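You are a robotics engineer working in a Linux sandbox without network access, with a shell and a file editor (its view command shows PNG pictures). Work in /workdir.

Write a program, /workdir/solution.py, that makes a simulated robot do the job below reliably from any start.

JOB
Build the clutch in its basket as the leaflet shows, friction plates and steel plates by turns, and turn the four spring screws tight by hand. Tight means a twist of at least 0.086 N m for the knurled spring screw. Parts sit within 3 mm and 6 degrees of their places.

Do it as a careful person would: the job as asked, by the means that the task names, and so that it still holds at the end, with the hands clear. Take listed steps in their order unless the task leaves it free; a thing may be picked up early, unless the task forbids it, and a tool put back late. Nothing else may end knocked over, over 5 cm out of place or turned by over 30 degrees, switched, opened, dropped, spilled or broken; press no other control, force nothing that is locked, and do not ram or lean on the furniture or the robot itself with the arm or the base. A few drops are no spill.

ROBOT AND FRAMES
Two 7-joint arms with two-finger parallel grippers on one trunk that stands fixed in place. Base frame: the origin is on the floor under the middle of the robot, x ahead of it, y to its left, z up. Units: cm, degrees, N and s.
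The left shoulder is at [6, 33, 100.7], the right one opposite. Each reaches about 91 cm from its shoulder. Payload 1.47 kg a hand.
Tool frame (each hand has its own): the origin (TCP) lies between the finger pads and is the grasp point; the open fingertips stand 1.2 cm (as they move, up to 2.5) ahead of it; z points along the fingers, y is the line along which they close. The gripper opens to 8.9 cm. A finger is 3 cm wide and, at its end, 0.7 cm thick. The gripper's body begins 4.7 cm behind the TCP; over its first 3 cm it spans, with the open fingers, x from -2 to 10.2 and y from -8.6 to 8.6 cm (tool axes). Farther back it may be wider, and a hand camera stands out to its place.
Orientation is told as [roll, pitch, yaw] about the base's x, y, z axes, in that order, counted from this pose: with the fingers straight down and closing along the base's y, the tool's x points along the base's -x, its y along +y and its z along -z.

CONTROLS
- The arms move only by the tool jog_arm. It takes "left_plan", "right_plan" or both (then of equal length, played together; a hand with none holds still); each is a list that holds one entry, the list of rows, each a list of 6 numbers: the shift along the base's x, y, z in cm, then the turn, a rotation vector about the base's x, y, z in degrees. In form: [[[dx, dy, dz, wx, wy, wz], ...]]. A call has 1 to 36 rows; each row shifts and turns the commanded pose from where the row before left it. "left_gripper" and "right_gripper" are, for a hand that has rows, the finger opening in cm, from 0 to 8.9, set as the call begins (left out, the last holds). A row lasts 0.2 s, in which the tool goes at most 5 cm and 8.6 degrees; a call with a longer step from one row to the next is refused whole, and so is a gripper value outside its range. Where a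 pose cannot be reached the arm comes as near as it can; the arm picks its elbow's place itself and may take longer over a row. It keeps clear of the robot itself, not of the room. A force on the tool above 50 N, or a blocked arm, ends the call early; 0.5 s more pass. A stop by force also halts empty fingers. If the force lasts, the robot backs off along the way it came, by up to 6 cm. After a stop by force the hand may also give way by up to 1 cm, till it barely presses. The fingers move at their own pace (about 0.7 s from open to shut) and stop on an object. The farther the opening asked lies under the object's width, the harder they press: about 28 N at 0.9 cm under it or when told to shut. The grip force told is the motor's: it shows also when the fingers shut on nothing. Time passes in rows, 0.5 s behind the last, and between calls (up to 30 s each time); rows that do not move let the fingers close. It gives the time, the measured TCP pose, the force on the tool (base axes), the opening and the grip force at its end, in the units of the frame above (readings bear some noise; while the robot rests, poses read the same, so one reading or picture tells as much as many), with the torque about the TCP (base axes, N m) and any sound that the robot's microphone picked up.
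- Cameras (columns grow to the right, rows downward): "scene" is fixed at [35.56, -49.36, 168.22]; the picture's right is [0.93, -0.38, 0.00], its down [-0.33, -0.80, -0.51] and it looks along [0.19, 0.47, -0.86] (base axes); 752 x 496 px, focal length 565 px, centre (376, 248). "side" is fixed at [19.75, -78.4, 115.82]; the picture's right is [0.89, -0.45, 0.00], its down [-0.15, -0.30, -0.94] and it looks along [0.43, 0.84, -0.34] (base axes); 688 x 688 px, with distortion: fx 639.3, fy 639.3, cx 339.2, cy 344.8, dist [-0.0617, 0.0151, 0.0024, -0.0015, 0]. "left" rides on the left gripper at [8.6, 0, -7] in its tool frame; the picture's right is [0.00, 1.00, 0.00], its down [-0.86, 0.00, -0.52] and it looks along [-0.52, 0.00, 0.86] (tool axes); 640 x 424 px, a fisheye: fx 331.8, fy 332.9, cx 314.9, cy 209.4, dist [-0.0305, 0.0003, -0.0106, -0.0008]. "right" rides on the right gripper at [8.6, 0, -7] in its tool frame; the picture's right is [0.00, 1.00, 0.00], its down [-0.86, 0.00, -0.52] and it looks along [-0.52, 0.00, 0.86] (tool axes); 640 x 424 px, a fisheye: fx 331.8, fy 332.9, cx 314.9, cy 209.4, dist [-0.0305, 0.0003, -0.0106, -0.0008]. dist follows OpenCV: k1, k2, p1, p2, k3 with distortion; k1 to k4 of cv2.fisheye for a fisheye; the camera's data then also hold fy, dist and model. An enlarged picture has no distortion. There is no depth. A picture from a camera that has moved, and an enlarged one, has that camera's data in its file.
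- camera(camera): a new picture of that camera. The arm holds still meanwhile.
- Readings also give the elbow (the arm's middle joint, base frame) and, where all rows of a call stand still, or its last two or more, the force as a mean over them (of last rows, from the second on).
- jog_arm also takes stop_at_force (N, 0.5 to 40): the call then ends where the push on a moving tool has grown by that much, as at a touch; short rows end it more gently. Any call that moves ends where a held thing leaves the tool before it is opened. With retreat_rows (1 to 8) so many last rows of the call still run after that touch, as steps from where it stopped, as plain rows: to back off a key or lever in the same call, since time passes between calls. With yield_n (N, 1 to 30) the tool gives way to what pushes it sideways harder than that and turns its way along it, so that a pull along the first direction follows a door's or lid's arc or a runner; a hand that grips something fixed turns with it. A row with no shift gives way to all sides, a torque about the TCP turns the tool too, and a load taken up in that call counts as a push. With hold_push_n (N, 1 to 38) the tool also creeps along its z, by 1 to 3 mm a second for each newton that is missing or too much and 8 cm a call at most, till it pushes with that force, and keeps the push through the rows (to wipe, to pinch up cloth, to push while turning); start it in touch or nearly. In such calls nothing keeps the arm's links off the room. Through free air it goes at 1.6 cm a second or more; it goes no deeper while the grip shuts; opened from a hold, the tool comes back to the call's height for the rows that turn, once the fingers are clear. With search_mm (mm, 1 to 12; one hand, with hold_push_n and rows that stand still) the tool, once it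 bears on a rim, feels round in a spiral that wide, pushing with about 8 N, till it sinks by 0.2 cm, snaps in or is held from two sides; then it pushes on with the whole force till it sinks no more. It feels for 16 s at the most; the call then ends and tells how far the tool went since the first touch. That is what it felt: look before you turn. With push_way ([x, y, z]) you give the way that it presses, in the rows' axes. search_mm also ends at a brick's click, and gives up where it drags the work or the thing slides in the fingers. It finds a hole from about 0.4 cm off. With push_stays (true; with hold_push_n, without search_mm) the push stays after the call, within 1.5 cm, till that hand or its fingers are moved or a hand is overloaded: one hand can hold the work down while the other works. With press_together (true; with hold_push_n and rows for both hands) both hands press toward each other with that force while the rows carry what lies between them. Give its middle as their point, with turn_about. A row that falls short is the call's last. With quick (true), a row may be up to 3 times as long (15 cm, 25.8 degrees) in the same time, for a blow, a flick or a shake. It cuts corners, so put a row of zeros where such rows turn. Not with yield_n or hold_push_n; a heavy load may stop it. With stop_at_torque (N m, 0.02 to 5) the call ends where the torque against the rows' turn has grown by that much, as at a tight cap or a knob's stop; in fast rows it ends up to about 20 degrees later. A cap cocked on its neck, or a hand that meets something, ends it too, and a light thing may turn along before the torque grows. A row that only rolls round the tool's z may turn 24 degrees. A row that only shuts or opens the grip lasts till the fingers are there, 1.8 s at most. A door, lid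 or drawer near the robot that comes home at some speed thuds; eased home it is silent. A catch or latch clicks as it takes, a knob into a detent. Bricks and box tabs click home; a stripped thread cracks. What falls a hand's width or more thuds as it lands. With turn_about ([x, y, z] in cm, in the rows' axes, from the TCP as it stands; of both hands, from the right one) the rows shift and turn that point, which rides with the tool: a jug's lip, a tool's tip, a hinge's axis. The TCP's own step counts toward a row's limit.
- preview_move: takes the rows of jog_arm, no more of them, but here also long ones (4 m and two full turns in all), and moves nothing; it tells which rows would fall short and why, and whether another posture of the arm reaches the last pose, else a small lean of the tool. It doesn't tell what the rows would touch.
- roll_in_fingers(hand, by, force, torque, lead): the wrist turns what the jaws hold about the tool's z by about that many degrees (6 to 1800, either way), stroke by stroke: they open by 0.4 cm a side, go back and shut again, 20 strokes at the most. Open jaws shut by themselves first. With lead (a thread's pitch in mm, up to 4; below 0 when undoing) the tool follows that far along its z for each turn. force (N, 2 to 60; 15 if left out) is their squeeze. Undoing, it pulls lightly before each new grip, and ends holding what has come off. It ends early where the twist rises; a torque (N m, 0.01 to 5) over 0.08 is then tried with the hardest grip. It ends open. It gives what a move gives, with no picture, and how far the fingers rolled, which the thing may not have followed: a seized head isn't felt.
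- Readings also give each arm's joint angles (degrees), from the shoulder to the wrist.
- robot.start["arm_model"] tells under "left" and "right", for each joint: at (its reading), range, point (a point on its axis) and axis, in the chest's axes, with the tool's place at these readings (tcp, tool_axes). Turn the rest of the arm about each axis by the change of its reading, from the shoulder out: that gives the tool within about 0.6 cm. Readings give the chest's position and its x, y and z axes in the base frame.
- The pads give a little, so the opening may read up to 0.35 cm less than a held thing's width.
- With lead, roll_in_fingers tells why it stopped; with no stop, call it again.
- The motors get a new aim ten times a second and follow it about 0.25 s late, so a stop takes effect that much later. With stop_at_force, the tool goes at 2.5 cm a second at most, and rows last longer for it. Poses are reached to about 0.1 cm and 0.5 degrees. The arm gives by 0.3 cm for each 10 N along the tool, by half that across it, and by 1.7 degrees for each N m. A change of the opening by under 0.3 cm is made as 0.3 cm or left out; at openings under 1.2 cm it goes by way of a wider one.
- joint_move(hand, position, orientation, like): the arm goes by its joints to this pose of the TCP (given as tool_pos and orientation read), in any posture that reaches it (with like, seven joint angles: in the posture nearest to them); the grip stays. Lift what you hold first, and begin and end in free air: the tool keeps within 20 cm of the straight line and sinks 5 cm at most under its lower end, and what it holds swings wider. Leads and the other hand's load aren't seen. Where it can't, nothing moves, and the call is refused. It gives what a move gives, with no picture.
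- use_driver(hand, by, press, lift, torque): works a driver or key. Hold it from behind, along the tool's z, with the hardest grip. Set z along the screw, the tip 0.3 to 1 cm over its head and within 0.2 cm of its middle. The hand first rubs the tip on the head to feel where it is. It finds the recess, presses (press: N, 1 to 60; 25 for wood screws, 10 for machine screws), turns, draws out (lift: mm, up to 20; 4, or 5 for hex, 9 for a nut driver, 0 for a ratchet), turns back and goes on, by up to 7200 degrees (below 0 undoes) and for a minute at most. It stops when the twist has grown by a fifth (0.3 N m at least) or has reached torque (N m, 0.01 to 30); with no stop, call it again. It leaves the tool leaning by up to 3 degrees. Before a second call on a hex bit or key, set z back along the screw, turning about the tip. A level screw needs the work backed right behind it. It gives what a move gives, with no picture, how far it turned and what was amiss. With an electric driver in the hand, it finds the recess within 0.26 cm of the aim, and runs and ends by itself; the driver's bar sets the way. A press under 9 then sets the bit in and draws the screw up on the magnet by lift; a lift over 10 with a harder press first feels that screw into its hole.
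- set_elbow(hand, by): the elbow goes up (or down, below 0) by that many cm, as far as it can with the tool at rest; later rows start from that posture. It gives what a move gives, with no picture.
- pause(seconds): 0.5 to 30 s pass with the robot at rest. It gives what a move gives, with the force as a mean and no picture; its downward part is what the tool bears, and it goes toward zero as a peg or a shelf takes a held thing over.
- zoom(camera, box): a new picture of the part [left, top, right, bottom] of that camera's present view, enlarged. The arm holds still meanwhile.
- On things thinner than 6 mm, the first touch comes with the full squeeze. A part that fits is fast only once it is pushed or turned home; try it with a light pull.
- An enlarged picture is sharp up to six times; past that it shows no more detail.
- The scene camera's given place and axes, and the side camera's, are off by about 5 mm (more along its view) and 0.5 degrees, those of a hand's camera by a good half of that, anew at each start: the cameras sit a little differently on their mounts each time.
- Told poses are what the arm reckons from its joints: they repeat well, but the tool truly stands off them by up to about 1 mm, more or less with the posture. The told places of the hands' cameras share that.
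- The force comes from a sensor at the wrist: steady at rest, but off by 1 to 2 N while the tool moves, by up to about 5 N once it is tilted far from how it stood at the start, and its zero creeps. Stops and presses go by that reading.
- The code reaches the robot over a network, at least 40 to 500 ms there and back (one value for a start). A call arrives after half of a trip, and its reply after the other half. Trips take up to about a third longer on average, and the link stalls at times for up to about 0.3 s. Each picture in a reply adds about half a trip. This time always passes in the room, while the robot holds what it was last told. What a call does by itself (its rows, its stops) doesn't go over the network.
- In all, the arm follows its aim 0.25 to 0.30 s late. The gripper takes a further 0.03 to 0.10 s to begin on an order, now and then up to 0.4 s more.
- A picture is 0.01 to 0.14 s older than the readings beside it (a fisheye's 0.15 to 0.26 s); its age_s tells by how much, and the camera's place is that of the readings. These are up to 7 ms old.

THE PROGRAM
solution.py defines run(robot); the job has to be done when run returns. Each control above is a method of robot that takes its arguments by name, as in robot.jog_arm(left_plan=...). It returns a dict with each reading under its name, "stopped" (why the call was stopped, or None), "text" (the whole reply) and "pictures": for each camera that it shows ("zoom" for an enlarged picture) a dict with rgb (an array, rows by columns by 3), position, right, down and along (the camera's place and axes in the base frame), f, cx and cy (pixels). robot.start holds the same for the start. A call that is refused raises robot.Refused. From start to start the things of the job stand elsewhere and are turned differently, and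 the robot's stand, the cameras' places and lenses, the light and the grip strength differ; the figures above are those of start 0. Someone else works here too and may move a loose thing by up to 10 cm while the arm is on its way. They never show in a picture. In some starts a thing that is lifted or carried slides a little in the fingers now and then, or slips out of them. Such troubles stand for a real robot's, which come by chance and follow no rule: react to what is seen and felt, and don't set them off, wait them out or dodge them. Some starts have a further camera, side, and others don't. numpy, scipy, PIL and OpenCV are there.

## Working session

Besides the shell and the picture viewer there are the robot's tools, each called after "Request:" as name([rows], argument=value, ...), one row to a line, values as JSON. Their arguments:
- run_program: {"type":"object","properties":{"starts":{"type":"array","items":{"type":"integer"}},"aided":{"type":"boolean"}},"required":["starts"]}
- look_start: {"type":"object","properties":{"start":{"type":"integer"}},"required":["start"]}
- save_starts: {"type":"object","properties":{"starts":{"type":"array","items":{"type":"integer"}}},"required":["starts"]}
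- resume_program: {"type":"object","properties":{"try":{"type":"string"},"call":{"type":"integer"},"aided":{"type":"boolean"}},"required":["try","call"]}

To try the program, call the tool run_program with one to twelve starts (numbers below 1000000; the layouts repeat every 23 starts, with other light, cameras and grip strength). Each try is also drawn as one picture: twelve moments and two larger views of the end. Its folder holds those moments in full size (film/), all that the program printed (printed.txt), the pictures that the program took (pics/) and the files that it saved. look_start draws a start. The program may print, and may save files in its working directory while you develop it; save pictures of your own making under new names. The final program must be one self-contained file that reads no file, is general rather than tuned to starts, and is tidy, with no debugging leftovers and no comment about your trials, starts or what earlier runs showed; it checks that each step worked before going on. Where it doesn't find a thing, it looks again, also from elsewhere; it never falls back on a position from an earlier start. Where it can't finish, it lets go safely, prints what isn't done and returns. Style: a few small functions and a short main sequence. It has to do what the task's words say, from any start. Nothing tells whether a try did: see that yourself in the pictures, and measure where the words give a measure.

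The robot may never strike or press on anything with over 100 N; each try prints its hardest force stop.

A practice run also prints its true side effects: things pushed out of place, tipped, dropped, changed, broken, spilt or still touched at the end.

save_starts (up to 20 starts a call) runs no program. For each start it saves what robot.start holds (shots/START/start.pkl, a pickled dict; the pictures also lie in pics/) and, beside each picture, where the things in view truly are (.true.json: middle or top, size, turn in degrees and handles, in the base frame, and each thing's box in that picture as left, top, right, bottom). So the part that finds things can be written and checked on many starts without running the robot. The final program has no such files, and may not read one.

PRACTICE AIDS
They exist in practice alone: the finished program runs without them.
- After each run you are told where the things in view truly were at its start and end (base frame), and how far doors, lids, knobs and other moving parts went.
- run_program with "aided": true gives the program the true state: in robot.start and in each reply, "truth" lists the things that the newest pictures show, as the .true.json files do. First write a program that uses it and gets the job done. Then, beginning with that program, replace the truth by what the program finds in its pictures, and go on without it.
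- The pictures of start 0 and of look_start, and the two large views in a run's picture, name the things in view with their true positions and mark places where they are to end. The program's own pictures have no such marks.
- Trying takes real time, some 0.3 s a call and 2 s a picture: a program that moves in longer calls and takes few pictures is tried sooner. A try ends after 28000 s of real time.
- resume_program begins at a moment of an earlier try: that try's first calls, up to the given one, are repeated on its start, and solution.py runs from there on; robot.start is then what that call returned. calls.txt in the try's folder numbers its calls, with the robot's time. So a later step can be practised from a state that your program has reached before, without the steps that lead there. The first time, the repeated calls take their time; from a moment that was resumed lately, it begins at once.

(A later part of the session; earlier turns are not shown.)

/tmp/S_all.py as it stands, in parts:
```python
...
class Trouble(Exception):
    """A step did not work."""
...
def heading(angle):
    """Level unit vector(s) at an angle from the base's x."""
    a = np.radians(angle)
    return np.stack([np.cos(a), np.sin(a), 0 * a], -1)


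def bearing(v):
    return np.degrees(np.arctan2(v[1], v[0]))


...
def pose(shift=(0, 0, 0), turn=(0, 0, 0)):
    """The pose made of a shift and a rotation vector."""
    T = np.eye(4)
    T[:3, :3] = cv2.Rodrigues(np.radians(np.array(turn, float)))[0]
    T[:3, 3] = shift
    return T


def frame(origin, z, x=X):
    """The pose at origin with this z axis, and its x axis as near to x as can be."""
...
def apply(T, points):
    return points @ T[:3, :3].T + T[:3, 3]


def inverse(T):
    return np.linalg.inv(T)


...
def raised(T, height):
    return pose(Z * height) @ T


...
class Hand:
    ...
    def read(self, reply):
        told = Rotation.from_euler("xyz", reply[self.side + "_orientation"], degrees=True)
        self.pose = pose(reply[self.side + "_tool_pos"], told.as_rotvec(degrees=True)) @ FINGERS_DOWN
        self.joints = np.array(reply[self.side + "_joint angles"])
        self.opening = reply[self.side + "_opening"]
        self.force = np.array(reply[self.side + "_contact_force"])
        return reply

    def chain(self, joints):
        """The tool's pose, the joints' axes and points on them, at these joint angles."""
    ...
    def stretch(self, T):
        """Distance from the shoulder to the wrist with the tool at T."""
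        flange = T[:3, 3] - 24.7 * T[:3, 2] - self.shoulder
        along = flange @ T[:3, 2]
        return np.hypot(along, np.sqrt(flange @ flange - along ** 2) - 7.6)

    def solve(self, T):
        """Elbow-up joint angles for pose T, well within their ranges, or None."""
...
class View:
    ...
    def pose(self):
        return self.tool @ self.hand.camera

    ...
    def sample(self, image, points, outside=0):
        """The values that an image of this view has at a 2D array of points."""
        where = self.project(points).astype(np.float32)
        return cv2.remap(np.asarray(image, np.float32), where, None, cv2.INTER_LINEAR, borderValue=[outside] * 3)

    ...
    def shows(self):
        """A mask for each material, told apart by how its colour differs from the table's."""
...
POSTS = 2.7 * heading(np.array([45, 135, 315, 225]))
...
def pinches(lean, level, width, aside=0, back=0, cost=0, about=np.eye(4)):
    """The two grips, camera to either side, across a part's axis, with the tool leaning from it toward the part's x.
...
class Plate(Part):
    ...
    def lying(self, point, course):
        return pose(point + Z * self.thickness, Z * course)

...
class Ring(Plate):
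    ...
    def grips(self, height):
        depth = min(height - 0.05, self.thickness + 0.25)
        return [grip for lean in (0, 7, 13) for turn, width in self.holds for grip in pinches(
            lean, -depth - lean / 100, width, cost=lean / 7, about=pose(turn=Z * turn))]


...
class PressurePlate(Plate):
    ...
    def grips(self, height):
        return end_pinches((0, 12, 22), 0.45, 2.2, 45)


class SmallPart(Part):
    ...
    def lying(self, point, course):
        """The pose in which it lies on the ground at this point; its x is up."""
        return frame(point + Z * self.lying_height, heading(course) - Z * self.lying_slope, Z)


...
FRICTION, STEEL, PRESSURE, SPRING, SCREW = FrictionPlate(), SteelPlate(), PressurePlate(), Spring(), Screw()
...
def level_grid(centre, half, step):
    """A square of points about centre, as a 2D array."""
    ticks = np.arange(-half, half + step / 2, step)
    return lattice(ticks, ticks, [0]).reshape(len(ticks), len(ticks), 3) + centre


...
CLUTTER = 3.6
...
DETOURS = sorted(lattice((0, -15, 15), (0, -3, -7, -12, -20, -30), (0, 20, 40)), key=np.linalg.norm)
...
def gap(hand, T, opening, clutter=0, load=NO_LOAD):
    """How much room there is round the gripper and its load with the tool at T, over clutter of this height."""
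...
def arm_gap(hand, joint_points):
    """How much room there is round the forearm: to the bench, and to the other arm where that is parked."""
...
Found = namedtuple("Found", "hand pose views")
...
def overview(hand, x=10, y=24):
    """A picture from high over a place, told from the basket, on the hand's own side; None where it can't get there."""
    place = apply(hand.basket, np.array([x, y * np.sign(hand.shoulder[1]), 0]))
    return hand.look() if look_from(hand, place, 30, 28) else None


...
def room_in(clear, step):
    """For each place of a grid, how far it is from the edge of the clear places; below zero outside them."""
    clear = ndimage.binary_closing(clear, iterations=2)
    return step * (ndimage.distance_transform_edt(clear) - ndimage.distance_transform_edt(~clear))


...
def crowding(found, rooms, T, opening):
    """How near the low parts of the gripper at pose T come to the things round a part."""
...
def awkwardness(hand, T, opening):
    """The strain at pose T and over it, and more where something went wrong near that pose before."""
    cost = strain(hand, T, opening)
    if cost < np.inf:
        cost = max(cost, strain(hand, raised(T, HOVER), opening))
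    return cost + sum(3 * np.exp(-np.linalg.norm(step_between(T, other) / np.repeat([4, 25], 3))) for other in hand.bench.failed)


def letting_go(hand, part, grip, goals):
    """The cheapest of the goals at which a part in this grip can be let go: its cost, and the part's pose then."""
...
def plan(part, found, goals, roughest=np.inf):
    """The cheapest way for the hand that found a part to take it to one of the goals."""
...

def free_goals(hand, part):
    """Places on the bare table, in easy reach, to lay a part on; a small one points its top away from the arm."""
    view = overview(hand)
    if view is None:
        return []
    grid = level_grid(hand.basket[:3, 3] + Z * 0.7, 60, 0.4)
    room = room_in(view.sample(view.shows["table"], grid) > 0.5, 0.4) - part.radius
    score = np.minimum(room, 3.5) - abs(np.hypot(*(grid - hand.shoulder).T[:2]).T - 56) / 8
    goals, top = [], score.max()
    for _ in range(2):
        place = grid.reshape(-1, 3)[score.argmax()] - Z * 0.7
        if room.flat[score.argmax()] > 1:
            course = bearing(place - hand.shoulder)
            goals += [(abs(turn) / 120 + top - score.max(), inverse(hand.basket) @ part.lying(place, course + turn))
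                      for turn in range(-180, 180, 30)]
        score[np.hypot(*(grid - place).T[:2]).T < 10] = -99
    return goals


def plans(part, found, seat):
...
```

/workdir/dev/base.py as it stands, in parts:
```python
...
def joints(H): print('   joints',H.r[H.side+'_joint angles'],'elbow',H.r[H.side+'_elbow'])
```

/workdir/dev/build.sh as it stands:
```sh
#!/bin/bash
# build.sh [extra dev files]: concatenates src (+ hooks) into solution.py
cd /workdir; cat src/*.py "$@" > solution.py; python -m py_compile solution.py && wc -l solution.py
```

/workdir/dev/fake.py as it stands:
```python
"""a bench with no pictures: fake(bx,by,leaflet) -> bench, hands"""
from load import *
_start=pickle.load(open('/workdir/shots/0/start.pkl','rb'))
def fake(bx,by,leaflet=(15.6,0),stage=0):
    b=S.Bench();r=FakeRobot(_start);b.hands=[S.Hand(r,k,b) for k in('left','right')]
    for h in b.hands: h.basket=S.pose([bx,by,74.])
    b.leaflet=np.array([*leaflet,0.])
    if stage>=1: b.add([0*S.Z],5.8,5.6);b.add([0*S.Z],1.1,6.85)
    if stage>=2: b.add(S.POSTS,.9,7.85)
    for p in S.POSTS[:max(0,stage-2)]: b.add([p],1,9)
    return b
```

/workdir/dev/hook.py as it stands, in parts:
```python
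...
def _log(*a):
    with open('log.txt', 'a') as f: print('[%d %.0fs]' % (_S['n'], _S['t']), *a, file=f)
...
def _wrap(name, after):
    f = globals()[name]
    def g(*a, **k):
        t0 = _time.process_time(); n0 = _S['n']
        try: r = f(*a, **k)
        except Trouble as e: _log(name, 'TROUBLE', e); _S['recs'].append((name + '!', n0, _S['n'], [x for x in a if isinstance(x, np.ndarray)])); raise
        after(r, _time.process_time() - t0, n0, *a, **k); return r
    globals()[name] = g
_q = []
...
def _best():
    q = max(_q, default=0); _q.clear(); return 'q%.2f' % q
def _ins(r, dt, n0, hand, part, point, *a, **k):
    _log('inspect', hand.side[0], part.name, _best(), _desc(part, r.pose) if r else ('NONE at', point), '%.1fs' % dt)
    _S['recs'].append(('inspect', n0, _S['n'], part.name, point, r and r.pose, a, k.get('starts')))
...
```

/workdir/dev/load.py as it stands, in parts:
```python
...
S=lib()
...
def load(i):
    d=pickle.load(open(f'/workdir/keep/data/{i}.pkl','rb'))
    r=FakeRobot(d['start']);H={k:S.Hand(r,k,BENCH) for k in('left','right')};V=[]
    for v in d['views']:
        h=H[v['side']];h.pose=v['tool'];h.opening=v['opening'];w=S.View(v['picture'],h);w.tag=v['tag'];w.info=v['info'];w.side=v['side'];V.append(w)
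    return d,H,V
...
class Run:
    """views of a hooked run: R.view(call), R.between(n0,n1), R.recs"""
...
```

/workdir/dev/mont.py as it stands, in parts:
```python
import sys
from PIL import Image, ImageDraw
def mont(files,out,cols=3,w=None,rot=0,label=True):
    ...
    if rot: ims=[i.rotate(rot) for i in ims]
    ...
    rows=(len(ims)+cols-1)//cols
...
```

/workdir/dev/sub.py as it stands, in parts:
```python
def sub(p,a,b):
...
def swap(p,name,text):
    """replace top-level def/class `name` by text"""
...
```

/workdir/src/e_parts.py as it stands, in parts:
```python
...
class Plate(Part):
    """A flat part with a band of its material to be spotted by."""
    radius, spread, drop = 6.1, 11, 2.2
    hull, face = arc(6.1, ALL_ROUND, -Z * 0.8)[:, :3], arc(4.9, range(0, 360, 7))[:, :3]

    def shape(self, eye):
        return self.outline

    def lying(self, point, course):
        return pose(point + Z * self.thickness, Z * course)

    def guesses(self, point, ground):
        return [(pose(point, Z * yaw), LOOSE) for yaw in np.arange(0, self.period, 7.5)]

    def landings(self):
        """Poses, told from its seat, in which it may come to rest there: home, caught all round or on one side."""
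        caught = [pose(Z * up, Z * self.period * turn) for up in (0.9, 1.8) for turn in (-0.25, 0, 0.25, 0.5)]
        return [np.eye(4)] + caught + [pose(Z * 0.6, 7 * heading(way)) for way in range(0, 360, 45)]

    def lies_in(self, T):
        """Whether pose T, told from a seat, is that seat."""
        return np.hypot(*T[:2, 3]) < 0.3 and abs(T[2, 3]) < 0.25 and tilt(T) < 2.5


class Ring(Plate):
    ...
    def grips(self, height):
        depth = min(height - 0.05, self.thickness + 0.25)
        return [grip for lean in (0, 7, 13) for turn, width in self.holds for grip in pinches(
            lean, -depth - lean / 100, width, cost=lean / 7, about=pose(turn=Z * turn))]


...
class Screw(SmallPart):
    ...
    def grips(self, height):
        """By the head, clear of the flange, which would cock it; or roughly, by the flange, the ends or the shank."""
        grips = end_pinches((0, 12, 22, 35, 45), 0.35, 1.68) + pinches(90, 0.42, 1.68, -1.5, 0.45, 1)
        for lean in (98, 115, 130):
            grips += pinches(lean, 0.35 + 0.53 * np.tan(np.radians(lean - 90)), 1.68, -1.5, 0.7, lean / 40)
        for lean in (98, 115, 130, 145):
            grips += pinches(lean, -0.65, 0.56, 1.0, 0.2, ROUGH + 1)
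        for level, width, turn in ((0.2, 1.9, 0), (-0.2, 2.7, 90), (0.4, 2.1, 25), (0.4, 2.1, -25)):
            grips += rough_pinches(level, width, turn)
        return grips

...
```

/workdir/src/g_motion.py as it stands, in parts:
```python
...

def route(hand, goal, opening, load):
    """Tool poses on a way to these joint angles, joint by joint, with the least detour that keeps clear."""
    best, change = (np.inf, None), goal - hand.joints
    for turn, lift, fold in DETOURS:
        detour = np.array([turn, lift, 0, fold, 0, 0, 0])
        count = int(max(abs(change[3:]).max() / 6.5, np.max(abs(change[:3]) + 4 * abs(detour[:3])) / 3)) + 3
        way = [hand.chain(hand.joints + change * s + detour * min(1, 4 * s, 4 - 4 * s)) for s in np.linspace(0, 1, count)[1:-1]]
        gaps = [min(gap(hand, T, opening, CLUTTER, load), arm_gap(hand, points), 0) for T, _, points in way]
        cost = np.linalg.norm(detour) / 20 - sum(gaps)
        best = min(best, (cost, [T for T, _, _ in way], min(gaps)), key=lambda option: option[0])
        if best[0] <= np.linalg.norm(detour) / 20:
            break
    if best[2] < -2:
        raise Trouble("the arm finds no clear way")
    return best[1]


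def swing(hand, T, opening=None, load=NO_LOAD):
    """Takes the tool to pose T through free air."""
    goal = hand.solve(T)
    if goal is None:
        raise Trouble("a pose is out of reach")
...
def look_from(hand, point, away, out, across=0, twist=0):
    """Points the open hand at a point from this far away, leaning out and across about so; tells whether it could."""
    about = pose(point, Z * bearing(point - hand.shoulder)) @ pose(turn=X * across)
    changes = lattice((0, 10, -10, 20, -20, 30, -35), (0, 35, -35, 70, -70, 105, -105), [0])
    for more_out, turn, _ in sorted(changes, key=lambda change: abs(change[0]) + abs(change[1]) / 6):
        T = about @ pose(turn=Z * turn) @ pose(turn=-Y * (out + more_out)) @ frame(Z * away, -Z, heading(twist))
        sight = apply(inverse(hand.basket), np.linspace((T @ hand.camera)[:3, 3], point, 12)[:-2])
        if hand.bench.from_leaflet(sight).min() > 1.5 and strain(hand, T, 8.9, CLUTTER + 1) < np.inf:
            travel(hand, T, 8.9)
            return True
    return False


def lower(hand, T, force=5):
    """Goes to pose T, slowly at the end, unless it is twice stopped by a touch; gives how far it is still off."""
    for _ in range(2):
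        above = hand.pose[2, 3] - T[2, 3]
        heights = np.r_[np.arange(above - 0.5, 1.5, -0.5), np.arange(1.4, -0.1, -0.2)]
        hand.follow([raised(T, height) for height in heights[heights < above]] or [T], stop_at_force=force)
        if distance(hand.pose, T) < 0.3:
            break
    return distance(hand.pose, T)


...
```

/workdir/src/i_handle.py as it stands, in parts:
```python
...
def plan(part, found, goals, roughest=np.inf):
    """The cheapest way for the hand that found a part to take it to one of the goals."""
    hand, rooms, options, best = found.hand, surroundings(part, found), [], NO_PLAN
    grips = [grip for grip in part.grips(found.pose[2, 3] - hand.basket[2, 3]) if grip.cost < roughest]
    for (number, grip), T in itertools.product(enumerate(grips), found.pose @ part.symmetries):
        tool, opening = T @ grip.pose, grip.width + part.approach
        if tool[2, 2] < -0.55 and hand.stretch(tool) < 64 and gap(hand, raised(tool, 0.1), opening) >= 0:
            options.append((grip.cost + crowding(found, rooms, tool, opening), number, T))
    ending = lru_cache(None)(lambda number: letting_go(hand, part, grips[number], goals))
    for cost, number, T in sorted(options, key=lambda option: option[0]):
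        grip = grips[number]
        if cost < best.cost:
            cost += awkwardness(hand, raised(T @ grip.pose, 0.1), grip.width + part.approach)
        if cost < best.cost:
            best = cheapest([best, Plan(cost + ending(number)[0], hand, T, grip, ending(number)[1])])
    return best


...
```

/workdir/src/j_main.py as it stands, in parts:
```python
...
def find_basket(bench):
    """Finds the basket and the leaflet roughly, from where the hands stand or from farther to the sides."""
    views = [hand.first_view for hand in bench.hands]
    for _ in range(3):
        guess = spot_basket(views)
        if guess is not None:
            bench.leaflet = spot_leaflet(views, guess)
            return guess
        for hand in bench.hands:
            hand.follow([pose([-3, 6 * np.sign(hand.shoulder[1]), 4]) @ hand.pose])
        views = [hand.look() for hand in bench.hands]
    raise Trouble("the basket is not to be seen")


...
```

```bash
cd /workdir && cat > /tmp/a.py <<'E'
from fake import *
d=pickle.load(open('runs/027_start20/recs.pkl','rb'))
b=fake(39,14,d['leaflet'][:2],1);h=b.hands[1];h.arm={k:np.array(v) for k,v in d['model']['arm_model']['right'].items()}
print(d['left']['basket'][:3,3],d['right']['basket'][:3,3],d['leaflet'])
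for c in d['views']:
    if 264<c<296 and d['views'][c]['side']=='right':
        T=d['views'][c]['tool'];s=h.solve(T);print(c,T[:3,3],T[:3,2],T[:3,0],h.stretch(T).round(1),s)
E
dev/py /tmp/a.py; sed -n '266,280p' runs/027_start20/calls.txt
```

```text
[39.01 14.01 74.  ] [39.04 13.96 74.03] [15.5  0.3  0. ]
266 [ 36.54 -16.67 100.54] [ 0.41  0.21 -0.88] [0.78 0.42 0.47] 24.5 [ 28.34 -48.17   0.   159.66  -0.73  40.71   0.51]
269 [ 39.31 -34.08  83.17] [-0.    0.71 -0.7 ] [0.18 0.69 0.7 ] 31.2 [ -25.79    4.05    0.    142.88   44.69   65.19 -136.74]
273 [ 36.33 -19.14  83.19] [ 0.28 -0.66 -0.7 ] [ 0.44 -0.57  0.7 ] 31.2 [ 48.56   4.02   0.   142.94 -44.9   65.19 136.64]
274 [ 36.33 -19.14  83.19] [ 0.28 -0.66 -0.7 ] [ 0.44 -0.57  0.7 ] 31.2 [ 48.56   4.02   0.   142.94 -44.9   65.19 136.64]
278 [41.19  6.22 90.01] [-0.02  0.53 -0.85] [0.69 0.62 0.37] 37.9 [ 42.21   5.88   0.   128.68  48.63  33.3  -43.58]
282 [35.17 10.83 90.06] [ 0.53  0.11 -0.84] [0.44 0.81 0.38] 37.8 [ 62.31   5.76   0.   128.76 -48.94  33.41  44.4 ]
285 [ 36.56 -16.75 100.49] [ 0.41  0.22 -0.89] [0.78 0.42 0.46] 24.4 [ 27.85 -48.13   0.   159.67   0.47  40.76  -0.74]
288 [ 39.32 -34.1   83.21] [-0.    0.71 -0.7 ] [0.18 0.69 0.7 ] 31.2 [ -25.9     4.02    0.    142.9    44.8    65.27 -136.66]
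292 [ 36.27 -19.12  83.14] [ 0.27 -0.66 -0.7 ] [ 0.44 -0.57  0.7 ] 31.2 [ 48.58   4.14   0.   142.85 -44.66  65.24 136.56]
293 [ 36.27 -19.12  83.14] [ 0.27 -0.66 -0.7 ] [ 0.44 -0.57  0.7 ] 31.2 [ 48.58   4.14   0.   142.85 -44.66  65.24 136.56]
266 649.0 s camera
267 656.0 s jog_arm
268 657.9 s set_elbow
269 658.1 s zoom
270 666.1 s jog_arm
271 669.2 s jog_arm
272 670.9 s set_elbow
273 671.0 s zoom
274 671.7 s camera
275 683.1 s jog_arm
276 687.8 s jog_arm
277 689.4 s set_elbow
278 689.5 s zoom
279 697.6 s jog_arm
280 699.4 s jog_arm
```

```bash
cd /workdir && cat > /tmp/e.py <<'E'
from sub import *
swap('g','route','''
def route(hand, goal, opening, load):
    """Tool poses on a way to these joint angles, joint by joint, with the least detour that keeps clear."""
    start, best = hand.solve(hand.pose), (np.inf, None, None)
    if start is None or abs(start[6] - hand.joints[6]) > 90:
        start = hand.joints
    change = goal - start
    for turn, lift, fold in DETOURS:
        detour = np.array([turn, lift, 0, fold, 0, 0, 0])
        count = int(max(abs(change[3:]).max() / 6.5, np.max(abs(change[:3]) + 4 * abs(detour[:3])) / 3)) + 3
        way = [hand.chain(start + change * s + detour * min(1, 4 * s, 4 - 4 * s)) for s in np.linspace(0, 1, count)]
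        gaps = np.array([min(gap(hand, T, opening, CLUTTER, load), arm_gap(hand, points), 0) for T, _, points in way])
        lacks = np.maximum(np.linspace(gaps[0], gaps[-1], count) - gaps, 0)
        cost = np.linalg.norm(detour) / 20 + lacks.sum()
        best = min(best, (cost, [T for T, _, _ in way[1:-1]], lacks.max()), key=lambda option: option[0])
        if best[0] <= np.linalg.norm(detour) / 20 + 1e-6:
            break
    if best[2] > 2:
        raise Trouble("the arm finds no clear way")
    return best[1]
''')
sub('g',"abs(change[1]) / 6","abs(change[1]) / 3")
sub('i','''        if tool[2, 2] < -0.55 and hand.stretch(tool) < 64 and gap(hand, raised(tool, 0.1), opening) >= 0:
            options.append((grip.cost + crowding(found, rooms, tool, opening), number, T))
''','''        sunk = max(0, -0.09 - gap(hand, tool, opening)) if tool[2, 2] < -0.55 and hand.stretch(tool) < 64 else np.inf
        if sunk < 0.25:
            options.append((grip.cost + 6 * sunk + crowding(found, rooms, tool, opening), number, raised(T, sunk)))
''')
sub('i','''    for _ in range(2):
        place = grid.reshape(-1, 3)[score.argmax()] - Z * 0.7
        if room.flat[score.argmax()] > 1:
            course = bearing(place - hand.shoulder)
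            goals += [(abs(turn) / 120 + top - score.max(), inverse(hand.basket) @ part.lying(place, course + turn))
                      for turn in range(-180, 180, 30)]
''','''    for _ in range(3):
        place = grid.reshape(-1, 3)[score.argmax()] - Z * 0.7
        course = bearing(place - hand.shoulder)
        cost = top - score.max() + awkwardness(hand, frame(place + Z * 4, -Z, heading(course)), 3)
        if room.flat[score.argmax()] > 1:
            goals += [(cost + abs(turn) / 120, inverse(hand.basket) @ part.lying(place, course + turn))
                      for turn in range(-180, 180, 30)]
''')
sub('e',"        depth = min(height - 0.05, self.thickness + 0.25)\n","        depth = min(height - 0.05, 0.56)\n")
sub('e',"    radius, spread, drop = 6.1, 11, 2.2","    radius, spread, drop = 6.1, 16, 2.4")
sub('e',""" + pinches(90, 0.42, 1.68, -1.5, 0.45, 1)
""",""" + pinches(90, 0.42, 1.68, -1.5, 0.45, 1)
        grips += pinches(94, 0.42, 1.68, -1.5, 0.55, 1.6)
""")
sub('dev/hook.py',"""def _ins(r, dt, n0, hand, part, point, *a, **k):
    _log('inspect', hand.side[0], part.name, _best(),""","""_sh = []
_wrap('showing', lambda r, *a, **k: _sh.append(r))
def _ins(r, dt, n0, hand, part, point, *a, **k):
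    _log('inspect', hand.side[0], part.name, _best(),""")
sub('dev/hook.py',"""    q = max(_q, default=0); _q.clear(); return 'q%.2f' % q""","""    q = max(_q, default=0); s = _sh[-1] if _sh else -1; _q.clear(); _sh.clear(); return 'q%.2f s%.2f' % (q, s)""")
E
dev/py /tmp/e.py; cat > /tmp/a.py <<'E'
from fake import *
d=pickle.load(open('runs/027_start20/recs.pkl','rb'))
b=fake(39,14,d['leaflet'][:2],3);h=b.hands[1];h.basket=d['right']['basket']
S.surroundings=lambda p,f:(np.full((201,201),9.),)*2
seats=[(0,T) for T in S.pose(S.POSTS[1]+S.Z*8.5)@S.SCREW.symmetries]
for r in d['recs']:
    if r[0]=='inspect' and r[3]=='screw' and r[2]>400 and r[5] is not None:
        p=S.plan(S.SCREW,S.Found(h,r[5],[]),seats,4);print(r[2],r[5][:3,3],round(p.cost,1),p.grip and p.grip.cost,p.grip and (p.pose-r[5])[2,3].round(2))
E
dev/py /tmp/a.py
```

```text
421 [22.92 20.44 75.  ] 3.8 1 0.2
432 [22.91 20.45 75.03] 2.6 1 0.0
452 [ 61.88 -37.37  75.02] inf None None
470 [ 61.95 -29.55  75.03] inf None None
489 [ 61.86 -37.31  75.06] inf None None
508 [ 61.83 -28.9   75.03] inf None None
527 [ 61.87 -37.26  74.99] inf None None
545 [ 61.87 -28.96  75.  ] inf None None
564 [ 61.81 -37.26  74.98] inf None None
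582 [ 61.94 -28.78  75.01] inf None None
602 [ 61.79 -37.14  74.99] inf None None
621 [ 61.85 -28.69  75.02] inf None None
```

```bash
cd /workdir && cat >> /tmp/a.py <<'E'
r=[r for r in d['recs'] if r[0]=='inspect' and r[2]==452][0];print(r[5])
for g in [g for g in S.SCREW.grips(1) if g.cost<4][10:]:
    T=min(r[5]@S.SCREW.symmetries,key=lambda T:(T@g.pose)[2,2]);tool=T@g.pose
    print(round(g.cost,1),tool[:3,2],tool[:3,0],'gap %.2f'%S.gap(h,tool,2.68),S.awkwardness(h,S.raised(tool,.2),2.68),h.solve(tool),S.letting_go(h,S.SCREW,g,seats)[0])
E
dev/py /tmp/a.py | tail -14
```

```text
[[  0.13  -0.07   0.99  61.88]
 [ -0.07  -1.    -0.06 -37.37]
 [  0.99  -0.06  -0.13  75.02]
 [  0.     0.     0.     1.  ]]
1 [-0.13  0.07 -0.99] [ 0.99 -0.06 -0.13] gap -4.16 inf [-5.68 41.22  0.   90.51  4.04 56.02 -4.25] 1.5875477721770146
1 [-0.13  0.07 -0.99] [-0.99  0.06  0.13] gap -0.55 inf None inf
1.6 [-0.06  0.07 -1.  ] [ 1.   -0.07 -0.06] gap -3.40 inf [-5.64 38.22  0.   96.41  4.61 49.14 -4.73] 1.832589965779317
1.6 [-0.06  0.07 -1.  ] [-1.    0.07  0.06] gap 0.02 inf None inf
2.5 [ 0.01  0.06 -1.  ] [ 1.   -0.07  0.01] gap -2.59 inf [ -5.56  35.69   0.   101.84   5.35  42.26  -5.35] inf
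2.5 [ 0.01  0.06 -1.  ] [-1.    0.07 -0.01] gap 0.03 inf None inf
2.9 [ 0.3   0.04 -0.95] [ 0.95 -0.09  0.3 ] gap 0.16 0.02096453164304252 [ -4.23  28.83   0.   120.07  14.3   14.07 -12.89] inf
2.9 [ 0.3   0.04 -0.95] [-0.95  0.09 -0.3 ] gap 0.16 inf None inf
3.2 [ 0.54  0.01 -0.84] [ 0.84 -0.09  0.54] gap 0.25 0.4516954165474991 [-11.48  29.82   0.   129.53 -31.72 -13.22  26.74] inf
3.2 [ 0.54  0.01 -0.84] [-0.84  0.09 -0.54] gap 0.25 1.104791128531017 [ -11.5    29.83    0.    129.53  -31.77  -13.22 -153.23] inf
```

```bash
cd /workdir && dev/py dev/mont.py /tmp/v/a.png 2 0 shots/20/pics/000_side.png shots/20/pics/000_scene.png shots/15/pics/000_scene.png shots/16/pics/000_scene.png; cat shots/20/pics/000_side.json shots/20/pics/000_scene.json | tr -d ' \n'
```

```text
{"position":[2.39,-66.32,125.32],"right":[0.8481,-0.5298,0.0],"down":[-0.2544,-0.4073,-0.8772],"along":[0.4647,0.744,-0.4802],"f":831.9,"cx":339.2,"cy":344.8,"fy":831.8,"dist":[-0.0617,0.0151,0.0024,-0.0015,0],"model":"radial","age_s":0.026}{"position":[-1.42,83.89,146.93],"right":[-0.8391,-0.544,0.0],"down":[-0.3688,0.5688,-0.7351],"along":[0.3999,-0.6168,-0.6779],"f":556.1,"cx":376.0,"cy":248.0,"age_s":0.031}
```

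View /tmp/v/a.png

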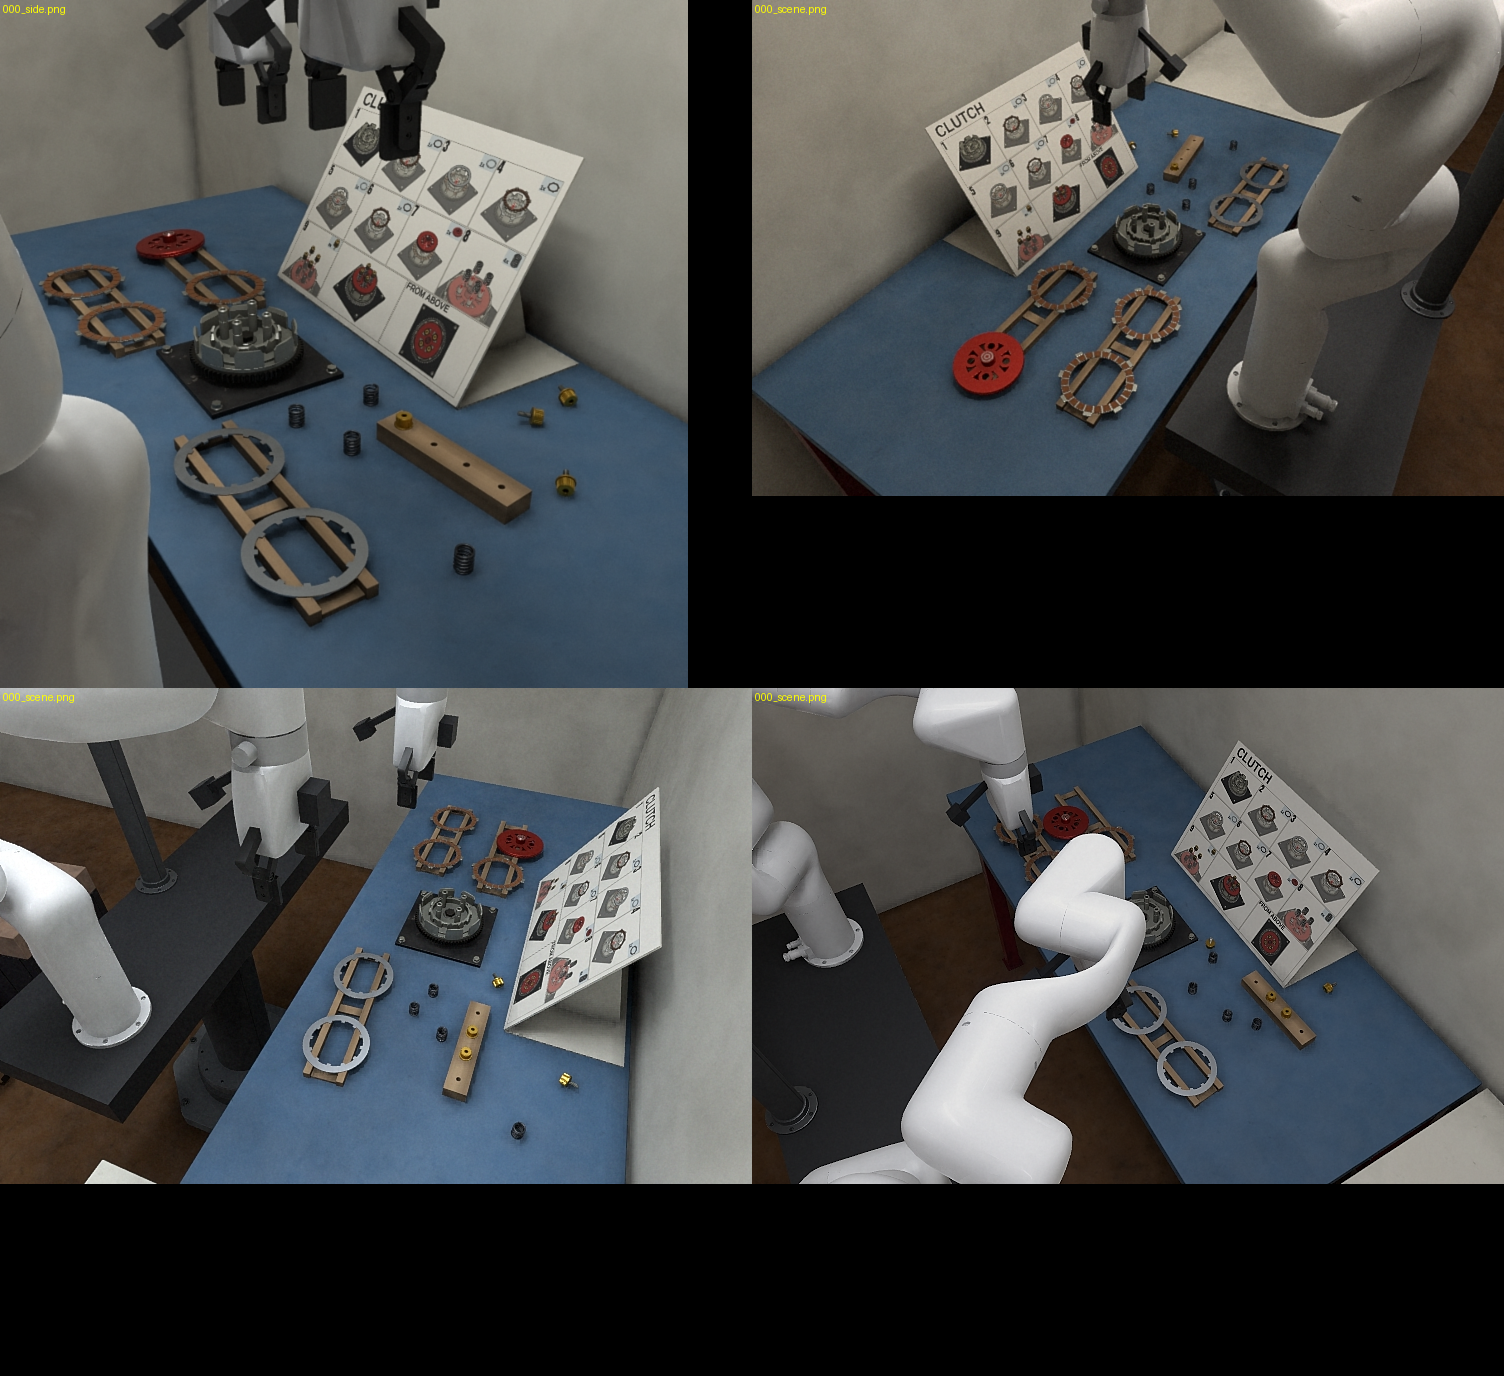

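```bash
cd /workdir && cat > /tmp/e.py <<'E'
from sub import *
swap('i','free_goals','''
def free_goals(hand, part):
    """Places on the bare table to lay a part on and take it up again with ease; its top points away from the arm."""
    view, goals = overview(hand), []
    if view is None:
        return goals
    grid = level_grid(hand.basket[:3, 3] + Z * 0.7, 60, 0.4)
    room = room_in(view.sample(view.shows["table"], grid) > 0.5, 0.4) - part.radius
    costs = np.maximum(3.5 - room, 0) + abs(np.hypot(*(grid - hand.shoulder).T[:2]).T - 52) / 10 + 9 * (room < 1)
    while len(goals) < 24 and costs.min() < 5:
        place = grid.reshape(-1, 3)[costs.argmin()] - Z * 0.7
        course = bearing(place - hand.shoulder)
        cost = costs.min() + awkwardness(hand, frame(place + 4 * (Z + heading(course)), -Z, heading(course)), 3)
        if cost < np.inf:
            goals += [(cost + abs(turn) / 120, inverse(hand.basket) @ part.lying(place, course + turn))
                      for turn in range(-180, 180, 30)]
        costs[np.hypot(*(grid - place).T[:2]).T < 8] = np.inf
    return goals
''')
E
dev/py /tmp/e.py; cat > /tmp/a.py <<'E'
from load import *
import re,time
for d in ('keep/runs/022_start20','keep/runs/022_start13','keep/runs/022_start2'):
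    R=Run(d);calls=[int(m[1]) for m in re.finditer(r'\[(\d+) \d+s\] candidates',open(d+'/log.txt').read())]
    for side in('left','right'):
        c=[c for c in calls if R.d['views'][c]['side']==side][1];v=R.view(c);S.overview=lambda h:v
        for p in (S.SCREW,S.PRESSURE):
            t=time.time();G=S.free_goals(v.hand,p)
            print(d[-7:],side,p.name,[(round(c,1),S.apply(v.hand.basket,g[:3,3]).round().tolist()) for c,g in G[6::12]],round(time.time()-t,1))
E
dev/py /tmp/a.py; dev/build.sh dev/hook.py; cp -r src keep/src_028
```

```text
start20 left screw [(np.float64(0.0), [55.0, 49.0, 75.0]), (np.float64(0.0), [47.0, 64.0, 75.0])] 0.1
start20 left pressure plate [(np.float64(1.0), [34.0, 64.0, 75.0]), (np.float64(1.3), [53.0, 65.0, 75.0])] 0.0
start20 right screw [(np.float64(0.0), [23.0, 16.0, 75.0]), (np.float64(0.0), [56.0, -18.0, 75.0])] 0.1
start20 right pressure plate [(np.float64(1.9), [50.0, -33.0, 75.0]), (np.float64(4.1), [39.0, -25.0, 75.0])] 0.0
start13 left screw [(np.float64(0.0), [49.0, 4.0, 75.0]), (np.float64(0.1), [49.0, 64.0, 75.0])] 0.1
start13 left pressure plate [(np.float64(3.4), [64.0, 65.0, 75.0]), (np.float64(2.8), [51.0, 66.0, 75.0])] 0.0
start13 right screw [(np.float64(0.5), [62.0, -40.0, 75.0]), (np.float64(0.7), [49.0, 7.0, 75.0])] 0.1
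start13 right pressure plate [(np.float64(1.9), [70.0, -36.0, 75.0]), (np.float64(3.4), [69.0, -28.0, 75.0])] 0.0
_start2 left screw [(np.float64(0.1), [54.0, 53.0, 75.0]), (np.float64(0.2), [49.0, 1.0, 75.0])] 0.1
_start2 left pressure plate [(np.float64(1.6), [63.0, 50.0, 75.0])] 0.0
_start2 right screw [(np.float64(0.1), [48.0, -1.0, 75.0]), (np.float64(0.2), [55.0, -55.0, 75.0])] 0.1
_start2 right pressure plate [(np.float64(1.1), [65.0, -51.0, 75.0])] 0.0
1257 solution.py
```

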